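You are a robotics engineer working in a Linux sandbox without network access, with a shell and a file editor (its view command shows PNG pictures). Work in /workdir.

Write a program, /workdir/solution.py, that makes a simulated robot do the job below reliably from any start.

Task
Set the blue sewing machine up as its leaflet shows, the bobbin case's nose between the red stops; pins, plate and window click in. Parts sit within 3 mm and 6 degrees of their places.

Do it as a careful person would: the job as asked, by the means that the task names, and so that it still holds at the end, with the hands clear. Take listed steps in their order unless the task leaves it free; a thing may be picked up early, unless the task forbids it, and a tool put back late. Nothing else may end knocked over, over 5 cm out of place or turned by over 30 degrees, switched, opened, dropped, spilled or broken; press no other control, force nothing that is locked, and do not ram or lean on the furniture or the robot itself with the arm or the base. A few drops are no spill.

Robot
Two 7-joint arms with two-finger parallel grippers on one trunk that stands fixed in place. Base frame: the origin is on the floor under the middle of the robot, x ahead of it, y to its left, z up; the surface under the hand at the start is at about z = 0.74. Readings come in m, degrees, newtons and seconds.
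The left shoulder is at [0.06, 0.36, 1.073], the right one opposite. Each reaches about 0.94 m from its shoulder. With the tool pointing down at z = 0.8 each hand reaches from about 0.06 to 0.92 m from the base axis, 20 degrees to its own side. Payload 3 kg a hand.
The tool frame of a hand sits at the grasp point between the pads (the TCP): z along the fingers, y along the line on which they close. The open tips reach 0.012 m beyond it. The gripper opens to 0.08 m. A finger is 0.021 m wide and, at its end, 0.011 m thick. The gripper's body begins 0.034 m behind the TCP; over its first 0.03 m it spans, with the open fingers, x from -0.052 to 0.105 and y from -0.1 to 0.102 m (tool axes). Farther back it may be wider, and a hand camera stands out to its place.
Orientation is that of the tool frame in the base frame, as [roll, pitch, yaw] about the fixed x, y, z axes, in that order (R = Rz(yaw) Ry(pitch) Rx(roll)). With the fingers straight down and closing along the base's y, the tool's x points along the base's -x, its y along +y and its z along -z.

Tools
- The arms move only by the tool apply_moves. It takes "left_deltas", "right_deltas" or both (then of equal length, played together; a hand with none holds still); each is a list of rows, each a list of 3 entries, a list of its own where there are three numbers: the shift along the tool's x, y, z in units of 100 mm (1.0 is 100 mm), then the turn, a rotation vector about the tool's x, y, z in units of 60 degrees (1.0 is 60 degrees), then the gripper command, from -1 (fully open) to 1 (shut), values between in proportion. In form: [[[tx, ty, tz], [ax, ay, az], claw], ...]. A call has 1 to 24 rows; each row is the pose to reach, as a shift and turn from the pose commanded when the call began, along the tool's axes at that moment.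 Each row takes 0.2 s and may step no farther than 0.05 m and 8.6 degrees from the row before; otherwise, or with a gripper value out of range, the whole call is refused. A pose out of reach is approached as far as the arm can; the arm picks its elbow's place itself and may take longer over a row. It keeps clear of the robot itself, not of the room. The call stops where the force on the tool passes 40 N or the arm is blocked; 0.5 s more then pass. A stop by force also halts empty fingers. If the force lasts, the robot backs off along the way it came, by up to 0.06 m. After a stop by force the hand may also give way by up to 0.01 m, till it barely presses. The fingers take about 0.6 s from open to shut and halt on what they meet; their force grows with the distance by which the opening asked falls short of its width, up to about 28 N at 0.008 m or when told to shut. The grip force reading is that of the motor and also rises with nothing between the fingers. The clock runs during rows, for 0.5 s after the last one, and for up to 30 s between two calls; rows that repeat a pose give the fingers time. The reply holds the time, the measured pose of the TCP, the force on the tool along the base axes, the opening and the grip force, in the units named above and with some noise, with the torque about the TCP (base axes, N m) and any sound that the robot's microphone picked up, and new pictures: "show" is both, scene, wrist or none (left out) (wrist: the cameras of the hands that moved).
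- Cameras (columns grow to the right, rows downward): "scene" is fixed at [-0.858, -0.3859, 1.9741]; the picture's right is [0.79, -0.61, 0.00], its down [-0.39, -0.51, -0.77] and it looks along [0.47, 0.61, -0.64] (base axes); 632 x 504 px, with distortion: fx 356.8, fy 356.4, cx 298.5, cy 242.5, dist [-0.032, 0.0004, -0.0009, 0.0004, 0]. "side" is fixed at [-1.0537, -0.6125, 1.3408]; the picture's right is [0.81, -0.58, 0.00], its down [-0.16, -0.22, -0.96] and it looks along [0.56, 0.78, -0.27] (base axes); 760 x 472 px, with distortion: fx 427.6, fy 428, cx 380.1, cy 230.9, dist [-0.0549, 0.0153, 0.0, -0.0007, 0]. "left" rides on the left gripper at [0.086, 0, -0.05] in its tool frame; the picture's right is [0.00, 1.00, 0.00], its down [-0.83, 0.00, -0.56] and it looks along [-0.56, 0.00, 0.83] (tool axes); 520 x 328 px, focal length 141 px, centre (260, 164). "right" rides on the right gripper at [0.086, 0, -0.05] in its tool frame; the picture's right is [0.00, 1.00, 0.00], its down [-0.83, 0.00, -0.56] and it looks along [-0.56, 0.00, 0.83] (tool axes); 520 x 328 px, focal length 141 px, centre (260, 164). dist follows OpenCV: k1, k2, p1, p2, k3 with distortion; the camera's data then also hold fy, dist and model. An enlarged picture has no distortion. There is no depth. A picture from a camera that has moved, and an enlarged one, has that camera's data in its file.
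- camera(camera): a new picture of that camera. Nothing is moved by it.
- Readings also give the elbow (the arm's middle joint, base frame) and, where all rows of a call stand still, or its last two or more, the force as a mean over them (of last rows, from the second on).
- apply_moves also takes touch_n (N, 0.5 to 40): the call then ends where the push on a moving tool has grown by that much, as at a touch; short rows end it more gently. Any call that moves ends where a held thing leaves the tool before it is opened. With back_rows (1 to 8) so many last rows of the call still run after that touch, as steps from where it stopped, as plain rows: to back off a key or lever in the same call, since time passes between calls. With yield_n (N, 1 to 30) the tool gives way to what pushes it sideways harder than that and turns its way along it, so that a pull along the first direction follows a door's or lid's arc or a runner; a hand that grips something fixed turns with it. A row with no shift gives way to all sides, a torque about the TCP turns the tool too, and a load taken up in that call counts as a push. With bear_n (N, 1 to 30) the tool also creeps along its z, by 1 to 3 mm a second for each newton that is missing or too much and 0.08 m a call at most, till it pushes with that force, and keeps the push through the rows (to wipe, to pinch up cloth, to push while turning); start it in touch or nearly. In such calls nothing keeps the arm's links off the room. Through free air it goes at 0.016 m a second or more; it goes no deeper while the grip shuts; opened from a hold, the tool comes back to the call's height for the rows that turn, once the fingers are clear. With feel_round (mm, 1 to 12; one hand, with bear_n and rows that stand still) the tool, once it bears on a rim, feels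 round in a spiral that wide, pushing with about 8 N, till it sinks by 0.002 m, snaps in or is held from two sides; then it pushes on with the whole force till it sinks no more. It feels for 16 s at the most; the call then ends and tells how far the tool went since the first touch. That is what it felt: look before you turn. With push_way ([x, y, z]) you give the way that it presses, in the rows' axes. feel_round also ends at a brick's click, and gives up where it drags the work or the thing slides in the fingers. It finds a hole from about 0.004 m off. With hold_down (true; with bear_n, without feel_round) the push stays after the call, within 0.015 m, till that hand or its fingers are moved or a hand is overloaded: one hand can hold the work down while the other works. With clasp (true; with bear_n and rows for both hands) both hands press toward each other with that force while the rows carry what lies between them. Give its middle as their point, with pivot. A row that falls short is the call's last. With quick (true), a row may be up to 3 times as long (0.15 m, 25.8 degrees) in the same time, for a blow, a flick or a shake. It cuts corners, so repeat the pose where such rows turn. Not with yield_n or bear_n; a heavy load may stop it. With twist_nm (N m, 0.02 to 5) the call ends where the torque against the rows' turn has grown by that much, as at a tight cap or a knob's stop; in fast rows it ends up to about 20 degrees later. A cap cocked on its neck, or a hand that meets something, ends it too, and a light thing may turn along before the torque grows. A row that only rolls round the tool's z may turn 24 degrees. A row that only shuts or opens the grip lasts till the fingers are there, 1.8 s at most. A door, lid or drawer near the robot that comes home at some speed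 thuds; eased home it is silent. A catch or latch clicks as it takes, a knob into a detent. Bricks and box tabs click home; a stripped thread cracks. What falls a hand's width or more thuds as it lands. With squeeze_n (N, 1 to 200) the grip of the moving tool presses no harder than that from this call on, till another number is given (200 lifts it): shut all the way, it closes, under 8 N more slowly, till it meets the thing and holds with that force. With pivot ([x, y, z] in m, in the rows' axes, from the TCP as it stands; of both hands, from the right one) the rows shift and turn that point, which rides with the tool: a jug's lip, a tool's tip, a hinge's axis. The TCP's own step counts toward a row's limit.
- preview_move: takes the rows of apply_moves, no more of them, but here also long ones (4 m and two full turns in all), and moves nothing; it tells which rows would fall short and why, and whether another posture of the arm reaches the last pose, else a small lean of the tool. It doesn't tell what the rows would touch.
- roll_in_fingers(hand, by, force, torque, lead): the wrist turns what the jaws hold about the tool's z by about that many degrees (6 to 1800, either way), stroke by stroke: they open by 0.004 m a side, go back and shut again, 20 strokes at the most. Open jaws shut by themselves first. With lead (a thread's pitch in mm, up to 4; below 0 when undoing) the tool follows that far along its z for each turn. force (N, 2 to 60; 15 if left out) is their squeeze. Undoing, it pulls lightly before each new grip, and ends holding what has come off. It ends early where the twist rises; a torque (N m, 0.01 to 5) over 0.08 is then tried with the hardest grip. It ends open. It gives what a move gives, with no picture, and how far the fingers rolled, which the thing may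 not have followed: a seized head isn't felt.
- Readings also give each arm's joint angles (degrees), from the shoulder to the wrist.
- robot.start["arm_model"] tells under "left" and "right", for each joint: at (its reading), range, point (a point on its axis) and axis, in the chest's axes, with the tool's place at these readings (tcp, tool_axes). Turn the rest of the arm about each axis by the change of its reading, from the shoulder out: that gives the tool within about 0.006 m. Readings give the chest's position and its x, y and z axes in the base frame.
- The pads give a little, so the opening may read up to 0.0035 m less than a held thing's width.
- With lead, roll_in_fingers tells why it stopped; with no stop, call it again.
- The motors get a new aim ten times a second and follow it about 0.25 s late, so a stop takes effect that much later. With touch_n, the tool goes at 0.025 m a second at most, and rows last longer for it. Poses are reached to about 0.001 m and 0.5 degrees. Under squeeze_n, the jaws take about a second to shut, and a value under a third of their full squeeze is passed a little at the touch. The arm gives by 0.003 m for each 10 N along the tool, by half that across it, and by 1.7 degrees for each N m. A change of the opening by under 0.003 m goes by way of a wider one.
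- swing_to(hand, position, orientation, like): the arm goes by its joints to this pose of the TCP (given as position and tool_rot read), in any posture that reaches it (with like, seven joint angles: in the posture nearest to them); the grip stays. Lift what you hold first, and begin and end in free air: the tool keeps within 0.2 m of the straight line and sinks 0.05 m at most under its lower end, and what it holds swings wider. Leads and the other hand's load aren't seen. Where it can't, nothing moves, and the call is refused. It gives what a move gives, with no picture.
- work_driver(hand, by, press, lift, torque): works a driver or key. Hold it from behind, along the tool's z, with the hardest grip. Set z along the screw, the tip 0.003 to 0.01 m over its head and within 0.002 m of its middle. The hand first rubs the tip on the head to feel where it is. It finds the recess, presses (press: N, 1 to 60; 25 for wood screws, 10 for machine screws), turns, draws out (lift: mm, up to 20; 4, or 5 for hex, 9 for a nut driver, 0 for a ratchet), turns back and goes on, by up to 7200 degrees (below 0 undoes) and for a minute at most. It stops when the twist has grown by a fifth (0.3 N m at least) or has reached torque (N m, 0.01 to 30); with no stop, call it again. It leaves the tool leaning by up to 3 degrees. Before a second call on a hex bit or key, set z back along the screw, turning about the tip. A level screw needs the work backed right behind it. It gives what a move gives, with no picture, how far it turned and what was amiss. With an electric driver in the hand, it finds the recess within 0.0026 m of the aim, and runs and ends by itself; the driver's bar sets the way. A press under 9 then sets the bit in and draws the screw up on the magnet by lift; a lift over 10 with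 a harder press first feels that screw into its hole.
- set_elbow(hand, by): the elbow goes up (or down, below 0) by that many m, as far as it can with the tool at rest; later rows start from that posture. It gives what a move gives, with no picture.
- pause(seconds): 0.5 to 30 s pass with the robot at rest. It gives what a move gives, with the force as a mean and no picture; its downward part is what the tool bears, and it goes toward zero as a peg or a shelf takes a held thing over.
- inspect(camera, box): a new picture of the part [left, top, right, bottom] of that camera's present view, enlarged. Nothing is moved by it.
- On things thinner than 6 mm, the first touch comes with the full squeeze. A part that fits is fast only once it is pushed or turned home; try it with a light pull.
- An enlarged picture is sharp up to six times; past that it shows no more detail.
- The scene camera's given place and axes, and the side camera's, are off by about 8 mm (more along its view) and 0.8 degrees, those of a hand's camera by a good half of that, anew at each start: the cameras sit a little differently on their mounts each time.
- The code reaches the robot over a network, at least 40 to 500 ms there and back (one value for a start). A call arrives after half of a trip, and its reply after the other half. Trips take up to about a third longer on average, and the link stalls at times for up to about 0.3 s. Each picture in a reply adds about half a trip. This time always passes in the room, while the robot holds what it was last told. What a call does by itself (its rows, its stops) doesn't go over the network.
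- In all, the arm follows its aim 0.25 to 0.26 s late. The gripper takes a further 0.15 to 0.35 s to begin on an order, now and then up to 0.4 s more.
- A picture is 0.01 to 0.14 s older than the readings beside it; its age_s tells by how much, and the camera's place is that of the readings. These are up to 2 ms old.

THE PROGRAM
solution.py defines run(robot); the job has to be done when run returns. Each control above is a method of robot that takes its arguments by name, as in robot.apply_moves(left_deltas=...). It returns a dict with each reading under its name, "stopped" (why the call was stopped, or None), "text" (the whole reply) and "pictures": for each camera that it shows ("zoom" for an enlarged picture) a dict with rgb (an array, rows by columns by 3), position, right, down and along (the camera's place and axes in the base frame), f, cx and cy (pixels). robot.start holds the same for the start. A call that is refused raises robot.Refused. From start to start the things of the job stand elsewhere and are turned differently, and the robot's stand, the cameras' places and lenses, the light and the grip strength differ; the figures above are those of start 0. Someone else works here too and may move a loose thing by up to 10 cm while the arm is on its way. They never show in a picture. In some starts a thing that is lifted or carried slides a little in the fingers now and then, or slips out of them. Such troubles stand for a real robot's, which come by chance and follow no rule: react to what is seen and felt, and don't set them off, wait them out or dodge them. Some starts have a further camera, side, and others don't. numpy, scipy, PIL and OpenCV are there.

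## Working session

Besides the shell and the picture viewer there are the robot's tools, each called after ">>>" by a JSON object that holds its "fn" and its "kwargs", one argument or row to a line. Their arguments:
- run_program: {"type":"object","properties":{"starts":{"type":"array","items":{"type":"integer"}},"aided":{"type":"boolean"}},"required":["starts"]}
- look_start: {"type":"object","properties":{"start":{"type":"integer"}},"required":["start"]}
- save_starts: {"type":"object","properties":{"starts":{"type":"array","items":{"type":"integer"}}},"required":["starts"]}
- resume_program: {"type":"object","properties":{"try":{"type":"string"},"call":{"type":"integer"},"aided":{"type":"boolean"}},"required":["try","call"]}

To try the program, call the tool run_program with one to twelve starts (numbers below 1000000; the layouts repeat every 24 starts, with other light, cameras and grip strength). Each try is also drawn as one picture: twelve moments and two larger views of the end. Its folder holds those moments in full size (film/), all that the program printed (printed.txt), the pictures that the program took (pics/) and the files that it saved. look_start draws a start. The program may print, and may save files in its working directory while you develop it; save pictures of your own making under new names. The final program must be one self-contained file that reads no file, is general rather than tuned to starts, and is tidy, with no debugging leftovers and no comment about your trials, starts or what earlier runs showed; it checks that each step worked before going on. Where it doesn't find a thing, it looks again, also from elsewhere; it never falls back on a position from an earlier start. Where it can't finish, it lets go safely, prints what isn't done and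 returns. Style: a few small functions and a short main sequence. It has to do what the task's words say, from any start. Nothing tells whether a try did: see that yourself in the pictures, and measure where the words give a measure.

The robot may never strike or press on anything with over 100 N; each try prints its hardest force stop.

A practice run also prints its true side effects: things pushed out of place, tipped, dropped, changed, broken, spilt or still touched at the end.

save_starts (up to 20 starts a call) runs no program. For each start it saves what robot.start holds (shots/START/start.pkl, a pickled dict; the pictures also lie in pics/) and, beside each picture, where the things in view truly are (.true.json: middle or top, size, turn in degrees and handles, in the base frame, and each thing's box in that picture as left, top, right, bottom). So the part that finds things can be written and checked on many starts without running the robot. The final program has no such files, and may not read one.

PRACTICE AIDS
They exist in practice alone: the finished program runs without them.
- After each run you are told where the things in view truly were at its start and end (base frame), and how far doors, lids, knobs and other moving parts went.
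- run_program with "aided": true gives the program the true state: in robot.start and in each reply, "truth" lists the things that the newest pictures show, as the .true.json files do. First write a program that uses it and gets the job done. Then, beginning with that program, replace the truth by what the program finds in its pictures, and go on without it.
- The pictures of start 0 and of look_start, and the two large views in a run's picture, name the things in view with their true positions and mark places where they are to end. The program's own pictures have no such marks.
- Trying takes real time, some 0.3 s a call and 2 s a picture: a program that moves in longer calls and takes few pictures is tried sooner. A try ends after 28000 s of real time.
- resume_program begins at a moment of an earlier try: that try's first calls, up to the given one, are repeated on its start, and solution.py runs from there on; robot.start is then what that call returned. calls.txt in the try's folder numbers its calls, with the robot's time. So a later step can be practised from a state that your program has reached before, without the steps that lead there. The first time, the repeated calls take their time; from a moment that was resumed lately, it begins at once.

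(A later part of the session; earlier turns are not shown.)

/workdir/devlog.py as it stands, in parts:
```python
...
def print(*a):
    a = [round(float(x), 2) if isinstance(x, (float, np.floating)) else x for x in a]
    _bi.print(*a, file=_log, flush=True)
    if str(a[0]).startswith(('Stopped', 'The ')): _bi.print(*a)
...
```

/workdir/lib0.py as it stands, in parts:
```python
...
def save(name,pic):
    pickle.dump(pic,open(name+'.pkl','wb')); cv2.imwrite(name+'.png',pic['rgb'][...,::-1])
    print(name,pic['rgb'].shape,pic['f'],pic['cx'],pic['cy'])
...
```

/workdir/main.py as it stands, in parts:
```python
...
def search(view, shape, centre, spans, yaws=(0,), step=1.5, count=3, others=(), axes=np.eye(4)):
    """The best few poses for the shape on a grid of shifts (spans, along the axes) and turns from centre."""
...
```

>>> {"fn": "run_program", "kwargs": {
  "starts": [263,264,265,266,267,268,269,270,271,272]
}}

```text
start 263: the program ran to its end; ended at 1373 s after 696 calls; force stops 0; side effects: none; picture: runs/078_start263/film.png
truly, at the start (base frame, m): rotary hook middle [0.627, 0.26, 0.746], turned 48.0 degrees; bobbin case middle [0.63, 0.019, 0.746], turned -77.0 degrees; wound bobbin middle [0.612, 0.194, 0.746], turned -73.0 degrees; flat-bed attachment middle [0.904, 0.323, 0.766], turned -115.0 degrees; spool felt middle [0.783, 0.211, 0.755], turned -83.0 degrees; spool felt middle [0.791, 0.141, 0.755], turned -83.0 degrees; sewing cone middle [0.612, 0.408, 0.788], turned 168.0 degrees; thread spool middle [0.662, 0.149, 0.768], turned 79.0 degrees; spool holder middle [0.718, 0.022, 0.746], turned -125.0 degrees; hook plate middle [0.766, 0.345, 0.755], turned -83.0 degrees; bobbin window middle [0.776, 0.266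, 0.758], turned -83.0 degrees; spool pin middle [0.905, 0.123, 0.793], turned -118.0 degrees; spool pin middle [0.88, 0.074, 0.793], turned -118.0 degrees; blue sewing machine stitch dial middle [0.765, -0.312, 0.875], turned to 0.0 degrees (shut 0.0, open 240.0); blue sewing machine handwheel middle [0.808, -0.374, 0.925], turned to 0.0 degrees (shut 0.0, open 360.0); blue sewing machine middle [0.758, -0.2, 0.869], turned -90.0 degrees
truly, at the end (base frame, m): rotary hook middle [0.739, -0.096, 0.793], turned 173.0 degrees; bobbin case middle [0.744, -0.096, 0.797], turned -89.0 degrees; wound bobbin middle [0.739, -0.097, 0.804], turned -71.0 degrees; flat-bed attachment middle [0.904, 0.323, 0.766], turned -115.0 degrees; spool felt middle [0.783, 0.211, 0.755], turned -83.0 degrees; spool felt middle [0.791, 0.141, 0.755], turned -83.0 degrees; sewing cone middle [0.612, 0.408, 0.788], turned 168.0 degrees; thread spool middle [0.662, 0.149, 0.768], turned 79.0 degrees; spool holder middle [0.718, 0.022, 0.746], turned -125.0 degrees; hook plate middle [0.766, 0.345, 0.755], turned -83.0 degrees; bobbin window middle [0.776, 0.266, 0.758], turned -83.0 degrees; spool pin middle [0.905, 0.123, 0.793], turned -118.0 degrees; spool pin middle [0.88, 0.074, 0.793], turned -118.0 degrees; blue sewing machine handwheel middle [0.808, -0.374, 0.925], turned to -0.0 degrees (shut 0.0, open 360.0); blue sewing machine stitch dial middle [0.765, -0.312, 0.875], turned to 0.0 degrees (shut 0.0, open 240.0)
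truly, parts that move: blue sewing machine stitch dial turns from 0 (shut) to 240 (open) degrees: 0 at the start, 0 to 0 on the way, 0 at the end; blue sewing machine handwheel turns from 0 (shut) to 360 (open) degrees: 0 at the start, 0 to 0 on the way, -0 at the end
Trying again: the wound bobbin is not home.
Trying again: the wound bobbin is not where it should be.
Trying again: the wound bobbin is not home.
Stopped: the wound bobbin was not found. Not fitted: wound bobbin, plate, window, attachment, right pin, left pin, left felt, right felt, spool, cone, bare bobbin, spool holder.

start 264: the program ran to its end; ended at 1019 s after 503 calls; force stops 0; side effects: none; picture: runs/078_start264/film.png
truly, at the start (base frame, m): rotary hook middle [0.564, 0.068, 0.746], turned -2.0 degrees; bobbin case middle [0.568, 0.171, 0.746], turned 163.0 degrees; wound bobbin middle [0.561, 0.228, 0.746], turned -105.0 degrees; bare bobbin middle [0.564, 0.324, 0.746], turned -115.0 degrees; flat-bed attachment middle [0.812, 0.263, 0.766], turned 92.0 degrees; spool felt middle [0.69, 0.18, 0.755], turned -90.0 degrees; spool felt middle [0.69, 0.11, 0.755], turned -90.0 degrees; sewing cone middle [0.804, 0.398, 0.788], turned 13.0 degrees; thread spool middle [0.712, 0.015, 0.768], turned 77.0 degrees; spool holder middle [0.63, 0.004, 0.746], turned -112.0 degrees; hook plate middle [0.69, 0.315, 0.755], turned -90.0 degrees; bobbin window middle [0.69, 0.235, 0.758], turned -90.0 degrees; spool pin middle [0.837, 0.102, 0.793], turned -86.0 degrees; spool pin middle [0.84, 0.047, 0.793], turned -86.0 degrees; blue sewing machine stitch dial middle [0.665, -0.312, 0.875], turned to 0.0 degrees (shut 0.0, open 240.0); small parts board middle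 [0.69, 0.225, 0.746], turned -90.0 degrees
truly, at the end (base frame, m): rotary hook middle [0.639, -0.095, 0.793], turned -2.0 degrees; bobbin case middle [0.646, -0.094, 0.797], turned -91.0 degrees; wound bobbin middle [0.641, -0.094, 0.8], turned -137.0 degrees; bare bobbin middle [0.697, -0.328, 0.989], turned -69.0 degrees; flat-bed attachment middle [0.585, -0.125, 0.786], turned 90.0 degrees; spool felt middle [0.71, -0.181, 0.982], turned -165.0 degrees; spool felt middle [0.71, -0.26, 0.982], turned 150.0 degrees; sewing cone middle [0.71, -0.18, 1.032], turned 29.0 degrees; thread spool middle [0.71, -0.26, 1.012], turned 137.0 degrees; spool holder middle [0.71, -0.26, 1.046], turned -22.0 degrees; hook plate middle [0.64, -0.095, 0.81], turned -90.0 degrees; bobbin window middle [0.64, -0.095, 0.815], turned -91.0 degrees; spool pin middle [0.71, -0.26, 1.009], turned 59.0 degrees; spool pin middle [0.71, -0.18, 1.009], turned 138.0 degrees; blue sewing machine handwheel middle [0.708, -0.374, 0.925], turned to 0.0 degrees (shut 0.0, open 360.0); blue sewing machine stitch dial middle [0.665, -0.312, 0.875], turned to 0.0 degrees (shut 0.0, open 240.0)
truly, parts that move: blue sewing machine stitch dial turns from 0 (shut) to 240 (open) degrees: 0 at the start, 0 to 0 on the way, 0 at the end; blue sewing machine handwheel turns from 0 (shut) to 360 (open) degrees: 0 at the start, 0 to 0 on the way, 0 at the end

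start 265: the program ran to its end; ended at 1138 s after 546 calls; force stops 0; side effects: none; picture: runs/078_start265/film.png
truly, at the start (base frame, m): rotary hook middle [0.535, -0.05, 0.746], turned -23.0 degrees; bobbin case middle [0.6, 0.031, 0.746], turned -67.0 degrees; wound bobbin middle [0.553, 0.161, 0.746], turned -88.0 degrees; bare bobbin middle [0.573, 0.209, 0.746], turned -14.0 degrees; flat-bed attachment middle [0.787, 0.21, 0.766], turned -87.0 degrees; spool felt middle [0.693, 0.119, 0.755], turned -91.0 degrees; spool felt middle [0.692, 0.049, 0.755], turned -91.0 degrees; sewing cone middle [0.554, 0.288, 0.788], turned 160.0 degrees; thread spool middle [0.831, -0.129, 0.768], turned 31.0 degrees; spool holder middle [0.52, 0.104, 0.746], turned 60.0 degrees; hook plate middle [0.696, 0.254, 0.755], turned -91.0 degrees; bobbin window middle [0.694, 0.174, 0.758], turned -91.0 degrees; spool pin middle [0.772, 0.046, 0.793], turned -87.0 degrees; spool pin middle [0.775, -0.009, 0.793], turned -87.0 degrees; small parts board middle [0.694, 0.164, 0.746], turned -91.0 degrees; blue sewing machine stitch dial middle [0.665, -0.412, 0.875], turned to 0.0 degrees (shut 0.0, open 240.0)
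truly, at the end (base frame, m): rotary hook middle [0.639, -0.195, 0.793], turned -24.0 degrees; bobbin case middle [0.644, -0.195, 0.797], turned -89.0 degrees; wound bobbin middle [0.638, -0.194, 0.8], turned -111.0 degrees; bare bobbin middle [0.697, -0.428, 0.989], turned 76.0 degrees; flat-bed attachment middle [0.585, -0.225, 0.786], turned -90.0 degrees; spool felt middle [0.71, -0.36, 0.982], turned 90.0 degrees; spool felt middle [0.71, -0.28, 0.982], turned -121.0 degrees; sewing cone middle [0.71, -0.281, 1.032], turned 23.0 degrees; thread spool middle [0.71, -0.36, 1.012], turned -145.0 degrees; spool holder middle [0.71, -0.36, 1.046], turned -134.0 degrees; hook plate middle [0.64, -0.195, 0.81], turned -90.0 degrees; bobbin window middle [0.64, -0.195, 0.815], turned -90.0 degrees; spool pin middle [0.71, -0.36, 1.01], turned 61.0 degrees; blue sewing machine handwheel middle [0.708, -0.474, 0.925], turned to -0.0 degrees (shut 0.0, open 360.0); blue sewing machine stitch dial middle [0.665, -0.412, 0.875], turned to 0.0 degrees (shut 0.0, open 240.0); blue sewing machine middle [0.658, -0.3, 0.869], turned -90.0 degrees
truly, parts that move: blue sewing machine stitch dial turns from 0 (shut) to 240 (open) degrees: 0 at the start, 0 to 0 on the way, 0 at the end; blue sewing machine handwheel turns from 0 (shut) to 360 (open) degrees: 0 at the start, 0 to 0 on the way, -0 at the end

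start 266: the program ran to its end; ended at 1125 s after 555 calls; force stops 0; side effects: none; picture: runs/078_start266/film.png
truly, at the start (base frame, m): rotary hook middle [0.701, 0.024, 0.746], turned -75.0 degrees; bobbin case middle [0.557, 0.128, 0.746], turned -54.0 degrees; wound bobbin middle [0.54, 0.19, 0.746], turned -123.0 degrees; bare bobbin middle [0.528, 0.259, 0.746], turned -19.0 degrees; flat-bed attachment middle [0.813, 0.357, 0.766], turned 57.0 degrees; spool felt middle [0.696, 0.197, 0.755], turned -91.0 degrees; spool felt middle [0.696, 0.127, 0.755], turned -91.0 degrees; sewing cone middle [0.561, 0.398, 0.788], turned -168.0 degrees; thread spool middle [0.514, -0.009, 0.768], turned 167.0 degrees; spool holder middle [0.621, 0.031, 0.746], turned 32.0 degrees; hook plate middle [0.698, 0.332, 0.755], turned -91.0 degrees; bobbin window middle [0.697, 0.252, 0.758], turned -91.0 degrees; spool pin middle [0.833, 0.081, 0.793], turned -105.0 degrees; spool pin middle [0.819, 0.028, 0.793], turned -105.0 degrees; blue sewing machine stitch dial middle [0.665, -0.312, 0.875], turned to 0.0 degrees (shut 0.0, open 240.0); blue sewing machine handwheel middle [0.708, -0.374, 0.925], turned to 0.0 degrees (shut 0.0, open 360.0)
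truly, at the end (base frame, m): rotary hook middle [0.64, -0.094, 0.793], turned -2.0 degrees; bobbin case middle [0.646, -0.094, 0.797], turned -93.0 degrees; wound bobbin middle [0.64, -0.094, 0.8], turned -159.0 degrees; bare bobbin middle [0.697, -0.328, 0.989], turned 86.0 degrees; flat-bed attachment middle [0.585, -0.125, 0.786], turned 90.0 degrees; spool felt middle [0.71, -0.18, 0.982], turned -123.0 degrees; spool felt middle [0.709, -0.26, 0.982], turned 134.0 degrees; sewing cone middle [0.711, -0.18, 1.032], turned -108.0 degrees; thread spool middle [0.71, -0.26, 1.012], turned -88.0 degrees; spool holder middle [0.71, -0.261, 1.046], turned -132.0 degrees; hook plate middle [0.64, -0.095, 0.81], turned -90.0 degrees; bobbin window middle [0.64, -0.095, 0.815], turned 90.0 degrees; spool pin middle [0.71, -0.26, 1.01], turned 111.0 degrees; spool pin middle [0.71, -0.18, 1.009], turned 136.0 degrees; blue sewing machine handwheel middle [0.708, -0.374, 0.925], turned to 0.0 degrees (shut 0.0, open 360.0); blue sewing machine stitch dial middle [0.665, -0.312, 0.875], turned to 0.0 degrees (shut 0.0, open 240.0)
truly, parts that move: blue sewing machine stitch dial turns from 0 (shut) to 240 (open) degrees: 0 at the start, 0 to 0 on the way, 0 at the end; blue sewing machine handwheel turns from 0 (shut) to 360 (open) degrees: 0 at the start, 0 to 0 on the way, 0 at the end
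Trying again: the finger has slid off the lip of the plate's hole.

start 267: the program ran to its end; ended at 1147 s after 627 calls; force stops 0; side effects: none; picture: runs/078_start267/film.png
truly, at the start (base frame, m): rotary hook middle [0.519, 0.085, 0.746], turned -6.0 degrees; bobbin case middle [0.577, 0.064, 0.746], turned -169.0 degrees; wound bobbin middle [0.596, 0.196, 0.746], turned -100.0 degrees; bare bobbin middle [0.607, 0.25, 0.746], turned -116.0 degrees; flat-bed attachment middle [0.535, 0.307, 0.766], turned 88.0 degrees; spool felt middle [0.682, 0.254, 0.755], turned -87.0 degrees; spool felt middle [0.685, 0.184, 0.755], turned -87.0 degrees; sewing cone middle [0.827, 0.391, 0.788], turned 163.0 degrees; thread spool middle [0.678, 0.07, 0.768], turned 73.0 degrees; spool holder middle [0.822, 0.199, 0.746], turned -157.0 degrees; hook plate middle [0.675, 0.389, 0.755], turned -87.0 degrees; bobbin window middle [0.679, 0.309, 0.758], turned -87.0 degrees; spool pin middle [0.785, 0.129, 0.793], turned -62.0 degrees; spool pin middle [0.811, 0.081, 0.793], turned -62.0 degrees; blue sewing machine handwheel middle [0.708, -0.324, 0.925], turned to 0.0 degrees (shut 0.0, open 360.0); blue sewing machine stitch dial middle [0.665, -0.262, 0.875], turned to 0.0 degrees (shut 0.0, open 240.0)
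truly, at the end (base frame, m): rotary hook middle [0.639, -0.044, 0.793], turned -6.0 degrees; bobbin case middle [0.645, -0.045, 0.797], turned -91.0 degrees; wound bobbin middle [0.639, -0.045, 0.8], turned 111.0 degrees; bare bobbin middle [0.697, -0.278, 0.989], turned -40.0 degrees; flat-bed attachment middle [0.585, -0.075, 0.786], turned 90.0 degrees; spool felt middle [0.71, -0.13, 0.982], turned -105.0 degrees; spool felt middle [0.709, -0.21, 0.982], turned -103.0 degrees; sewing cone middle [0.71, -0.13, 1.032], turned 178.0 degrees; thread spool middle [0.71, -0.21, 1.012], turned 118.0 degrees; spool holder middle [0.71, -0.21, 1.046], turned -157.0 degrees; hook plate middle [0.64, -0.045, 0.81], turned -90.0 degrees; bobbin window middle [0.64, -0.045, 0.815], turned 90.0 degrees; spool pin middle [0.71, -0.21, 1.009], turned 135.0 degrees; spool pin middle [0.71, -0.13, 1.009], turned 179.0 degrees; blue sewing machine handwheel middle [0.708, -0.324, 0.925], turned to -0.0 degrees (shut 0.0, open 360.0); blue sewing machine stitch dial middle [0.665, -0.262, 0.875], turned to 0.0 degrees (shut 0.0, open 240.0)
truly, parts that move: blue sewing machine handwheel turns from 0 (shut) to 360 (open) degrees: 0 at the start, 0 to 0 on the way, -0 at the end; blue sewing machine stitch dial turns from 0 (shut) to 240 (open) degrees: 0 at the start, 0 to 0 on the way, 0 at the end
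Trying again: the right pin does not go in.
Trying again: the left felt slipped out of the fingers.

start 268: the program ran to its end; ended at 1427 s after 676 calls; force stops 0; side effects: none; picture: runs/078_start268/film.png
truly, at the start (base frame, m): rotary hook middle [0.606, 0.027, 0.746], turned 94.0 degrees; bobbin case middle [0.566, 0.124, 0.746], turned 124.0 degrees; wound bobbin middle [0.595, 0.206, 0.746], turned -72.0 degrees; bare bobbin middle [0.567, 0.278, 0.746], turned -80.0 degrees; flat-bed attachment middle [0.783, 0.31, 0.766], turned -94.0 degrees; spool felt middle [0.687, 0.179, 0.755], turned -91.0 degrees; spool felt middle [0.685, 0.109, 0.755], turned -91.0 degrees; sewing cone middle [0.562, 0.399, 0.788], turned 119.0 degrees; thread spool middle [0.79, -0.059, 0.768], turned -96.0 degrees; spool holder middle [0.536, 0.191, 0.746], turned -104.0 degrees; hook plate middle [0.689, 0.314, 0.755], turned -91.0 degrees; bobbin window middle [0.688, 0.234, 0.758], turned -91.0 degrees; spool pin middle [0.791, 0.132, 0.793], turned -90.0 degrees; spool pin middle [0.791, 0.077, 0.793], turned -90.0 degrees; blue sewing machine stitch dial middle [0.665, -0.312, 0.875], turned to 0.0 degrees (shut 0.0, open 240.0); blue sewing machine middle [0.658, -0.2, 0.869], turned -90.0 degrees
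truly, at the end (base frame, m): rotary hook middle [0.64, -0.095, 0.793], turned 139.0 degrees; bobbin case middle [0.645, -0.095, 0.797], turned -89.0 degrees; wound bobbin middle [0.64, -0.096, 0.8], turned -81.0 degrees; bare bobbin middle [0.697, -0.328, 0.989], turned -22.0 degrees; flat-bed attachment middle [0.584, -0.125, 0.786], turned -90.0 degrees; spool felt middle [0.71, -0.18, 0.982], turned -13.0 degrees; spool felt middle [0.711, -0.26, 0.982], turned -61.0 degrees; sewing cone middle [0.709, -0.18, 1.032], turned 32.0 degrees; thread spool middle [0.71, -0.259, 1.012], turned -7.0 degrees; spool holder middle [0.71, -0.259, 1.046], turned 18.0 degrees; hook plate middle [0.64, -0.095, 0.81], turned -90.0 degrees; bobbin window middle [0.64, -0.095, 0.815], turned -90.0 degrees; spool pin middle [0.71, -0.26, 1.009], turned 60.0 degrees; spool pin middle [0.71, -0.18, 1.009], turned 149.0 degrees; blue sewing machine handwheel middle [0.708, -0.374, 0.925], turned to -0.0 degrees (shut 0.0, open 360.0); blue sewing machine stitch dial middle [0.665, -0.312, 0.875], turned to 0.0 degrees (shut 0.0, open 240.0)
truly, parts that move: blue sewing machine stitch dial turns from 0 (shut) to 240 (open) degrees: 0 at the start, 0 to 0 on the way, 0 at the end; blue sewing machine handwheel turns from 0 (shut) to 360 (open) degrees: 0 at the start, 0 to 0 on the way, -0 at the end
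Trying again: the cone slipped out of the fingers.
Trying again: the left felt slipped out of the fingers.
Trying again: neither hand can get at the left felt.

start 269: the program ran to its end; ended at 1579 s after 765 calls; force stops 0; side effects: none; picture: runs/078_start269/film.png
truly, at the start (base frame, m): rotary hook middle [0.632, -0.016, 0.746], turned 17.0 degrees; bobbin case middle [0.61, 0.12, 0.746], turned -162.0 degrees; wound bobbin middle [0.589, 0.199, 0.746], turned -102.0 degrees; bare bobbin middle [0.646, 0.26, 0.746], turned -23.0 degrees; flat-bed attachment middle [0.859, 0.255, 0.766], turned 102.0 degrees; spool felt middle [0.734, 0.174, 0.755], turned -94.0 degrees; spool felt middle [0.729, 0.104, 0.755], turned -94.0 degrees; sewing cone middle [0.59, 0.255, 0.788], turned 138.0 degrees; thread spool middle [0.699, -0.013, 0.768], turned 175.0 degrees; spool holder middle [0.561, -0.132, 0.746], turned 45.0 degrees; hook plate middle [0.744, 0.308, 0.755], turned -94.0 degrees; bobbin window middle [0.738, 0.229, 0.758], turned -94.0 degrees; spool pin middle [0.836, 0.052, 0.793], turned -85.0 degrees; spool pin middle [0.841, -0.002, 0.793], turned -85.0 degrees; blue sewing machine stitch dial middle [0.715, -0.362, 0.875], turned to 0.0 degrees (shut 0.0, open 240.0); blue sewing machine middle [0.708, -0.25, 0.869], turned -90.0 degrees
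truly, at the end (base frame, m): rotary hook middle [0.691, -0.145, 0.793], turned 60.0 degrees; bobbin case middle [0.695, -0.145, 0.797], turned -88.0 degrees; wound bobbin middle [0.69, -0.144, 0.8], turned -159.0 degrees; bare bobbin middle [0.747, -0.378, 0.989], turned -39.0 degrees; flat-bed attachment middle [0.635, -0.175, 0.786], turned -90.0 degrees; spool felt middle [0.76, -0.231, 0.982], turned -44.0 degrees; spool felt middle [0.76, -0.31, 0.982], turned 131.0 degrees; sewing cone middle [0.759, -0.231, 1.032], turned 79.0 degrees; thread spool middle [0.76, -0.31, 1.012], turned -124.0 degrees; spool holder middle [0.761, -0.31, 1.046], turned 60.0 degrees; hook plate middle [0.69, -0.145, 0.81], turned -90.0 degrees; bobbin window middle [0.69, -0.145, 0.815], turned -89.0 degrees; spool pin middle [0.76, -0.31, 1.01], turned 70.0 degrees; spool pin middle [0.76, -0.23, 1.009], turned 136.0 degrees; blue sewing machine handwheel middle [0.758, -0.424, 0.925], turned to 0.0 degrees (shut 0.0, open 360.0); blue sewing machine stitch dial middle [0.715, -0.362, 0.875], turned to 0.0 degrees (shut 0.0, open 240.0)
truly, parts that move: blue sewing machine stitch dial turns from 0 (shut) to 240 (open) degrees: 0 at the start, 0 to 0 on the way, 0 at the end; blue sewing machine handwheel turns from 0 (shut) to 360 (open) degrees: 0 at the start, 0 to 0 on the way, 0 at the end
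Trying again: the hook slipped out of the fingers.
Trying again: the finger has slid off the lip of the plate's hole.
Trying again: the bare bobbin slipped out of the fingers.
Trying again: the bare bobbin is not where it should be.
Trying again: the bare bobbin is not where it should be.
Trying again: the bare bobbin is not where it should be.

start 270: the program ran to its end; ended at 1045 s after 573 calls; force stops 0; side effects: none; picture: runs/078_start270/film.png
truly, at the start (base frame, m): rotary hook middle [0.678, 0.138, 0.746], turned 24.0 degrees; bobbin case middle [0.648, 0.215, 0.746], turned -49.0 degrees; wound bobbin middle [0.623, 0.148, 0.746], turned -103.0 degrees; bare bobbin middle [0.605, 0.349, 0.746], turned -150.0 degrees; flat-bed attachment middle [0.905, 0.338, 0.766], turned -73.0 degrees; spool felt middle [0.778, 0.231, 0.755], turned -98.0 degrees; spool felt middle [0.768, 0.161, 0.755], turned -98.0 degrees; sewing cone middle [0.666, 0.432, 0.788], turned 137.0 degrees; thread spool middle [0.697, 0.058, 0.768], turned 110.0 degrees; spool holder middle [0.638, 0.053, 0.746], turned 178.0 degrees; hook plate middle [0.798, 0.364, 0.755], turned -98.0 degrees; bobbin window middle [0.786, 0.285, 0.758], turned -98.0 degrees; spool pin middle [0.894, 0.191, 0.793], turned -100.0 degrees; spool pin middle [0.884, 0.137, 0.793], turned -100.0 degrees; blue sewing machine stitch dial middle [0.765, -0.262, 0.875], turned to 0.0 degrees (shut 0.0, open 240.0); blue sewing machine middle [0.758, -0.15, 0.869], turned -90.0 degrees
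truly, at the end (base frame, m): rotary hook middle [0.74, -0.045, 0.793], turned 84.0 degrees; bobbin case middle [0.746, -0.045, 0.797], turned -90.0 degrees; wound bobbin middle [0.74, -0.045, 0.8], turned -105.0 degrees; bare bobbin middle [0.797, -0.278, 0.989], turned -42.0 degrees; flat-bed attachment middle [0.685, -0.075, 0.786], turned -90.0 degrees; spool felt middle [0.811, -0.13, 0.982], turned -143.0 degrees; spool felt middle [0.81, -0.21, 0.982], turned -113.0 degrees; sewing cone middle [0.809, -0.132, 1.032], turned 143.0 degrees; thread spool middle [0.81, -0.21, 1.012], turned 156.0 degrees; spool holder middle [0.81, -0.21, 1.046], turned -121.0 degrees; hook plate middle [0.74, -0.045, 0.81], turned -90.0 degrees; bobbin window middle [0.74, -0.045, 0.815], turned -90.0 degrees; spool pin middle [0.81, -0.21, 1.009], turned 90.0 degrees; spool pin middle [0.81, -0.13, 1.009], turned 105.0 degrees; blue sewing machine handwheel middle [0.808, -0.324, 0.925], turned to -0.0 degrees (shut 0.0, open 360.0); blue sewing machine stitch dial middle [0.765, -0.262, 0.875], turned to 0.0 degrees (shut 0.0, open 240.0)
truly, parts that move: blue sewing machine stitch dial turns from 0 (shut) to 240 (open) degrees: 0 at the start, 0 to 0 on the way, 0 at the end; blue sewing machine handwheel turns from 0 (shut) to 360 (open) degrees: 0 at the start, 0 to 0 on the way, -0 at the end
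Trying again: the fingers missed the bare bobbin.

start 271: the program ran to its end; ended at 1174 s after 524 calls; force stops 0; side effects: none; picture: runs/078_start271/film.png
truly, at the start (base frame, m): rotary hook middle [0.619, 0.075, 0.746], turned -106.0 degrees; bobbin case middle [0.58, 0.174, 0.746], turned -53.0 degrees; wound bobbin middle [0.658, 0.214, 0.746], turned -91.0 degrees; bare bobbin middle [0.647, 0.332, 0.746], turned -119.0 degrees; flat-bed attachment middle [0.843, 0.316, 0.766], turned 101.0 degrees; spool felt middle [0.732, 0.185, 0.755], turned -95.0 degrees; spool felt middle [0.726, 0.116, 0.755], turned -95.0 degrees; sewing cone middle [0.569, 0.238, 0.788], turned 171.0 degrees; thread spool middle [0.758, 0.005, 0.768], turned 24.0 degrees; spool holder middle [0.619, 0.001, 0.746], turned -89.0 degrees; hook plate middle [0.744, 0.32, 0.755], turned -95.0 degrees; bobbin window middle [0.737, 0.24, 0.758], turned -95.0 degrees; spool pin middle [0.851, 0.166, 0.793], turned -113.0 degrees; spool pin middle [0.829, 0.115, 0.793], turned -113.0 degrees; blue sewing machine stitch dial middle [0.715, -0.312, 0.875], turned to 0.0 degrees (shut 0.0, open 240.0); blue sewing machine middle [0.708, -0.2, 0.869], turned -90.0 degrees
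truly, at the end (base frame, m): rotary hook middle [0.69, -0.094, 0.793], turned -106.0 degrees; bobbin case middle [0.695, -0.094, 0.797], turned -91.0 degrees; bare bobbin middle [0.747, -0.328, 0.989], turned -66.0 degrees; flat-bed attachment middle [0.636, -0.125, 0.786], turned -90.0 degrees; spool felt middle [0.76, -0.18, 0.982], turned -139.0 degrees; spool felt middle [0.76, -0.26, 0.982], turned 160.0 degrees; sewing cone middle [0.761, -0.179, 1.032], turned 126.0 degrees; thread spool middle [0.76, -0.259, 1.012], turned 39.0 degrees; spool holder middle [0.76, -0.259, 1.046], turned 106.0 degrees; hook plate middle [0.69, -0.095, 0.81], turned -90.0 degrees; bobbin window middle [0.69, -0.095, 0.815], turned -89.0 degrees; spool pin middle [0.76, -0.18, 1.009], turned 137.0 degrees; spool pin middle [0.76, -0.26, 1.01], turned 75.0 degrees; blue sewing machine handwheel middle [0.758, -0.374, 0.925], turned to -0.0 degrees (shut 0.0, open 360.0); blue sewing machine stitch dial middle [0.715, -0.312, 0.875], turned to 0.0 degrees (shut 0.0, open 240.0); blue sewing machine middle [0.708, -0.199, 0.869], turned -90.0 degrees
truly, parts that move: blue sewing machine stitch dial turns from 0 (shut) to 240 (open) degrees: 0 at the start, 0 to 0 on the way, 0 at the end; blue sewing machine handwheel turns from 0 (shut) to 360 (open) degrees: 0 at the start, 0 to 0 on the way, -0 at the end
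Trying again: the bobbin case is not where it should be.

start 272: the program ran to its end; ended at 1375 s after 792 calls; force stops 1, the hardest at 40 N; side effects: sm pin0 on the floor; sm felt0 on the floor; picture: runs/078_start272/film.png
truly, at the start (base frame, m): rotary hook middle [0.573, 0.082, 0.746], turned -89.0 degrees; bobbin case middle [0.636, 0.161, 0.746], turned -41.0 degrees; wound bobbin middle [0.581, 0.16, 0.746], turned -74.0 degrees; bare bobbin middle [0.634, 0.288, 0.746], turned -54.0 degrees; flat-bed attachment middle [0.814, 0.394, 0.766], turned 84.0 degrees; spool felt middle [0.712, 0.23, 0.755], turned -90.0 degrees; spool felt middle [0.712, 0.16, 0.755], turned -90.0 degrees; sewing cone middle [0.533, 0.275, 0.788], turned 151.0 degrees; thread spool middle [0.634, 0.101, 0.768], turned 110.0 degrees; spool holder middle [0.517, -0.007, 0.746], turned -5.0 degrees; hook plate middle [0.713, 0.365, 0.755], turned -90.0 degrees; bobbin window middle [0.713, 0.285, 0.758], turned -90.0 degrees; spool pin middle [0.815, 0.204, 0.793], turned -99.0 degrees; spool pin middle [0.806, 0.15, 0.793], turned -99.0 degrees; blue sewing machine stitch dial middle [0.665, -0.262, 0.875], turned to 0.0 degrees (shut 0.0, open 240.0); blue sewing machine middle [0.658, -0.15, 0.869], turned -90.0 degrees
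truly, at the end (base frame, m): rotary hook middle [0.64, -0.045, 0.793], turned -88.0 degrees; bobbin case middle [0.644, -0.044, 0.797], turned -90.0 degrees; wound bobbin middle [0.639, -0.045, 0.8], turned -21.0 degrees; bare bobbin middle [0.634, 0.288, 0.746], turned -54.0 degrees; flat-bed attachment middle [0.586, -0.075, 0.786], turned -90.0 degrees; spool felt middle [-0.269, -0.365, 0.021], turned -107.0 degrees; spool felt middle [0.709, -0.13, 0.982], turned -105.0 degrees; sewing cone middle [0.533, 0.275, 0.788], turned 151.0 degrees; thread spool middle [0.634, 0.101, 0.768], turned 110.0 degrees; spool holder middle [0.517, -0.007, 0.746], turned -5.0 degrees; hook plate middle [0.64, -0.045, 0.81], turned -90.0 degrees; bobbin window middle [0.64, -0.045, 0.815], turned -94.0 degrees; spool pin middle [-0.256, -0.368, 0.023], turned -108.0 degrees; spool pin middle [0.71, -0.13, 1.009], turned 150.0 degrees; blue sewing machine handwheel middle [0.708, -0.324, 0.925], turned to -23.7 degrees (shut 0.0, open 360.0); blue sewing machine stitch dial middle [0.665, -0.262, 0.875], turned to 0.0 degrees (shut 0.0, open 240.0)
truly, parts that move: blue sewing machine stitch dial turns from 0 (shut) to 240 (open) degrees: 0 at the start, 0 to 0 on the way, 0 at the end; blue sewing machine handwheel turns from 0 (shut) to 360 (open) degrees: 0 at the start, -28.6 to 0 on the way, -23.7 at the end
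Trying again: the fingers missed the left felt.
Trying again: the right felt slipped out of the fingers.
Trying again: the right felt is not where it should be.
Trying again: the right felt is not where it should be.
Stopped: the right felt was not found. Not fitted: right felt, spool, cone, bare bobbin, spool holder.
```

```bash
cd /workdir; python3 - <<'E'
import glob,re
from PIL import Image, ImageDraw
def sheet(run, lo, hi, out, cols=6, size=(260,164), most=30):
    fs=sorted((int(re.search(r'/(\d+)_',f).group(1)),f) for f in glob.glob(f'runs/{run}/pics/*.png'))
    print(run,[n for n,_ in fs][-75:])
    fs=[x for x in fs if lo<=x[0]<=hi][:most]
    W=Image.new('RGB',(cols*size[0],-(-len(fs)//cols)*size[1]))
    for i,(n,f) in enumerate(fs):
        im=Image.open(f).convert('RGB').resize(size); ImageDraw.Draw(im).text((2,2),str(n),fill=(255,255,0)); W.paste(im,(size[0]*(i%cols),size[1]*(i//cols)))
    W.save(out)
fs=sorted(int(re.search(r'/(\d+)_',f).group(1)) for f in glob.glob('runs/078_start272/pics/*.png')); print(fs)
import sys
sheet('078_start272', fs[44], 10000, 'v/a.png', most=36)
sheet('078_start263', sorted(int(re.search(r'/(\d+)_',f).group(1)) for f in glob.glob('runs/078_start263/pics/*.png'))[18], 10000, 'v/b.png', most=18)
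E
```

```text
[78, 78, 78, 78, 78, 78, 78, 78, 78, 78, 78, 78, 78, 78, 78, 78, 78, 78, 78, 78, 78, 78, 78, 78, 78, 78, 78, 78, 78, 78, 78, 78, 78, 78, 78, 78, 78, 78, 78, 78, 78, 78, 78, 78, 78, 78, 78, 78, 78, 78, 78, 78, 78, 78, 78, 78, 78, 78, 78, 78, 78, 78, 78, 78, 78, 78, 78, 78, 78, 78, 78, 78, 78, 78, 78, 78, 78, 78, 78, 78, 78, 78, 78, 78, 78, 78, 78, 78, 78, 78, 78, 78, 78, 78, 78, 78, 78, 78, 78, 78, 78, 78, 78, 78, 78, 78, 78, 78, 78, 78, 78, 78, 78, 78, 78, 78, 78, 78, 78, 78, 78, 78, 78, 78, 78, 78, 78, 78, 78, 78, 78, 78, 78, 78, 78, 78, 78, 78, 78, 78, 78, 78, 78, 78, 78, 78, 78]
078_start272 [78, 78, 78, 78, 78, 78, 78, 78, 78, 78, 78, 78, 78, 78, 78, 78, 78, 78, 78, 78, 78, 78, 78, 78, 78, 78, 78, 78, 78, 78, 78, 78, 78, 78, 78, 78, 78, 78, 78, 78, 78, 78, 78, 78, 78, 78, 78, 78, 78, 78, 78, 78, 78, 78, 78, 78, 78, 78, 78, 78, 78, 78, 78, 78, 78, 78, 78, 78, 78, 78, 78, 78, 78, 78, 78]
078_start263 [78, 78, 78, 78, 78, 78, 78, 78, 78, 78, 78, 78, 78, 78, 78, 78, 78, 78, 78, 78, 78, 78, 78, 78, 78, 78, 78, 78, 78, 78, 78, 78, 78, 78, 78, 78, 78, 78, 78, 78, 78, 78, 78, 78, 78, 78, 78, 78, 78, 78, 78, 78, 78, 78, 78, 78, 78, 78, 78, 78, 78, 78, 78, 78, 78, 78, 78, 78, 78, 78, 78, 78, 78, 78, 78]
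```

View /workdir/v/a.png

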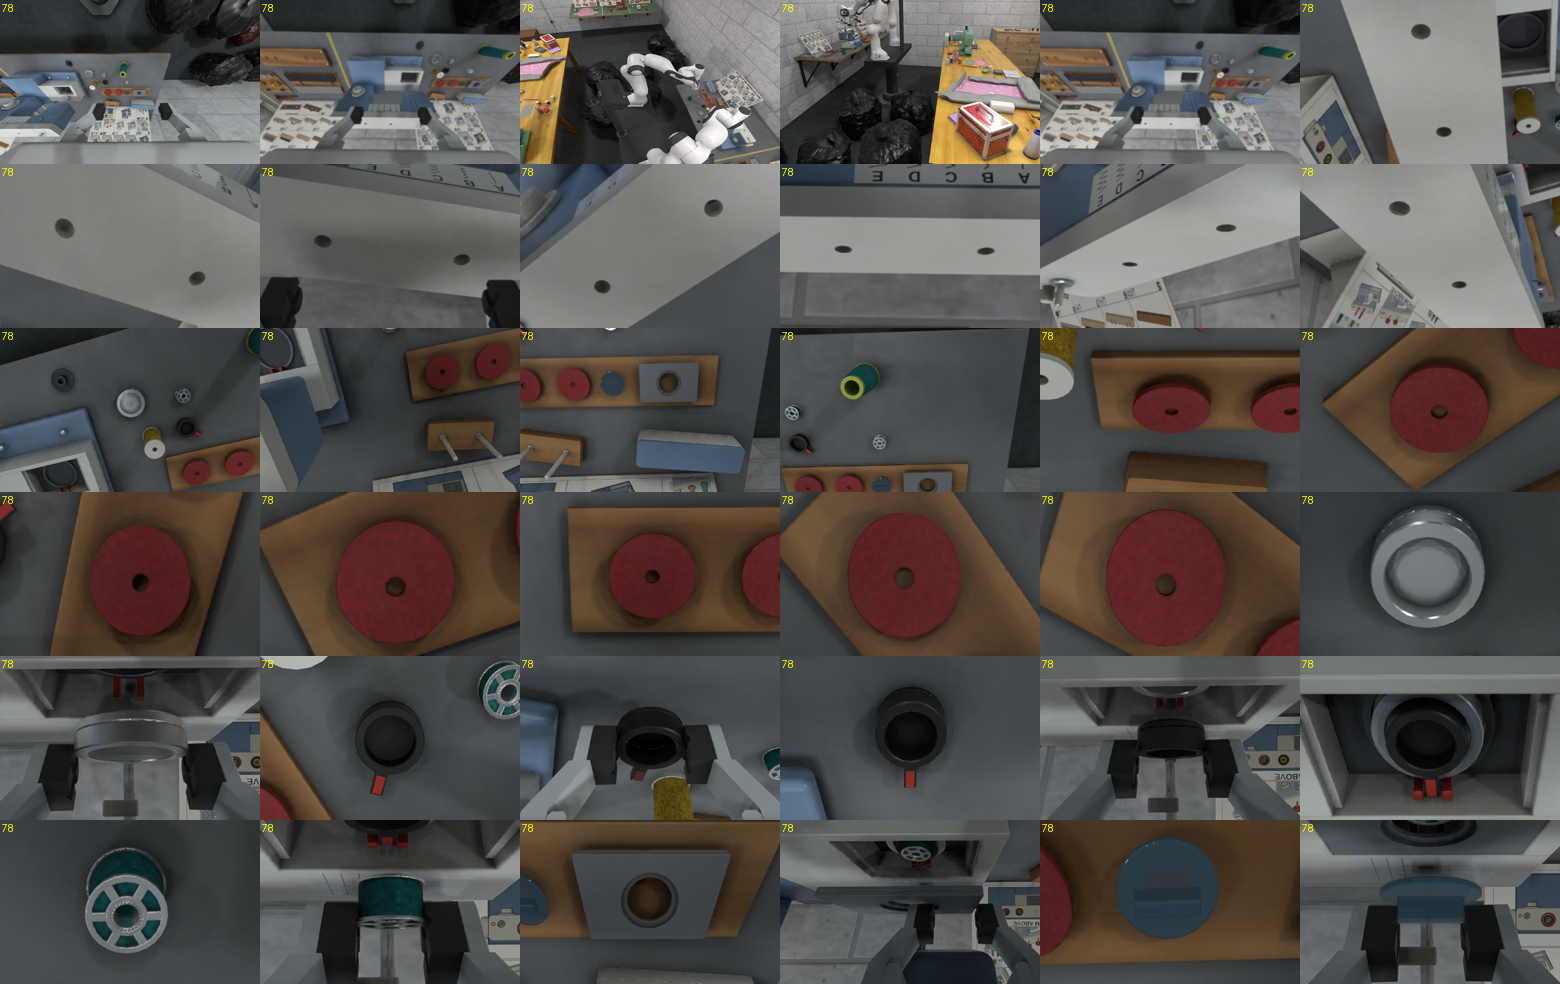

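View /workdir/v/b.png

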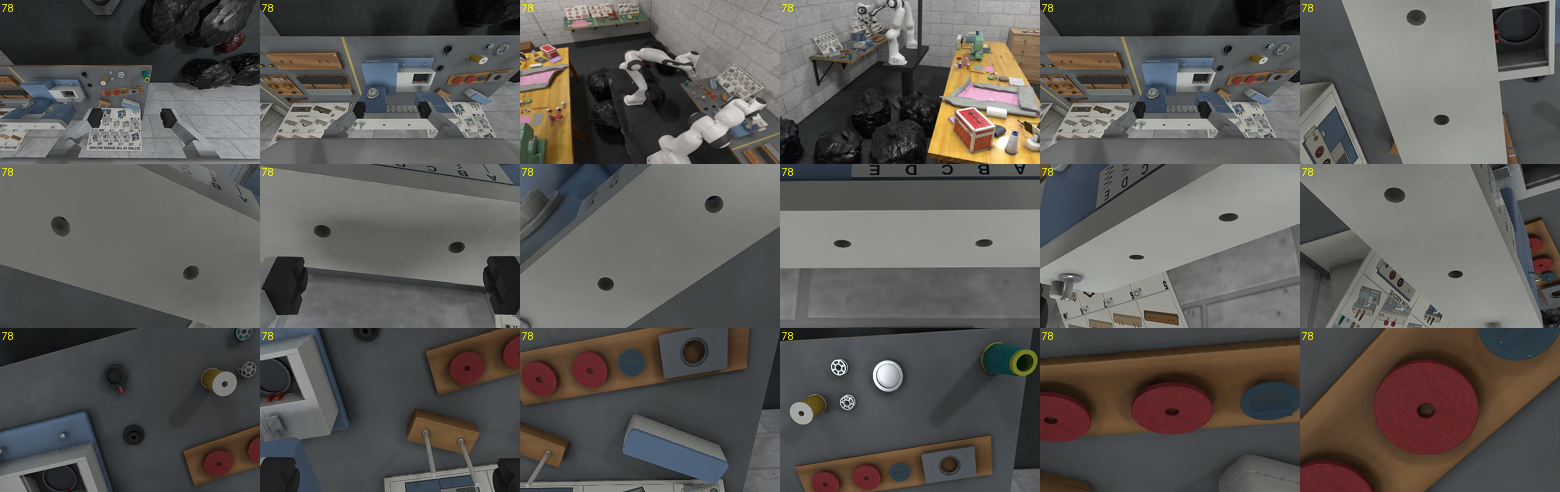

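```bash
cd /workdir; python3 - <<'E'
import glob,os
from PIL import Image, ImageDraw
def sheet(run, a, b, out, cols=6, size=(260,164)):
    fs=sorted(glob.glob(f'runs/{run}/pics/*.png'))[a:b]
    W=Image.new('RGB',(cols*size[0],-(-len(fs)//cols)*size[1]))
    for i,f in enumerate(fs):
        im=Image.open(f).convert('RGB').resize(size); ImageDraw.Draw(im).text((2,2),os.path.basename(f),fill=(255,255,0)); W.paste(im,(size[0]*(i%cols),size[1]*(i//cols)))
    W.save(out)
sheet('078_start272', 50, 80, 'v/a.png')
sheet('078_start263', 25, 43, 'v/b.png')
E
awk '$4=="inspect"{n++} n>=50 && n<=70 {printf "%s:%s(%s) ", $1, substr($4,1,1), int($2)}' runs/078_start272/calls.txt
```

```text
423:i(822) 424:p(823) 425:a(824) 426:a(827) 427:a(829) 428:a(831) 429:a(833) 430:p(833) 431:a(839) 432:a(844) 433:i(844) 434:a(846) 435:a(848) 436:a(850) 437:a(851) 438:p(852) 439:a(857) 440:a(860) 441:s(862) 442:p(863) 443:a(868) 444:i(869) 445:p(869) 446:a(871) 447:a(873) 448:a(876) 449:a(877) 450:a(879) 451:p(880) 452:a(885) 453:a(887) 454:i(887) 455:a(889) 456:a(891) 457:a(894) 458:a(897) 459:a(899) 460:a(901) 461:a(903) 462:a(905) 463:p(905) 464:a(908) 465:p(909) 466:a(911) 467:i(912) 468:p(912) 469:a(915) 470:p(916) 471:a(919) 472:i(919) 473:p(920) 474:a(923) 475:p(924) 476:a(926) 477:i(926) 478:p(927) 479:a(929) 480:i(929) 481:p(930) 482:a(932) 483:i(932) 484:p(933) 485:a(935) 486:i(935) 487:p(936) 488:a(939) 489:i(940) 490:p(941) 491:a(944) 492:i(944) 493:p(945) 494:a(947) 495:i(947) 496:p(948) 497:a(950) 498:i(951) 499:p(951) 500:a(955) 501:i(955) 502:p(956) 503:a(957) 504:p(958) 505:a(961) 506:i(961) 507:p(962) 508:a(964) 509:i(964) 510:p(965) 511:a(967) 512:i(967) 513:p(968) 514:a(970) 515:i(970) 516:p(971) 517:a(973) 518:i(973) 519:p(973) 520:a(975) 521:i(976) 522:p(976) 523:a(978)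 
```

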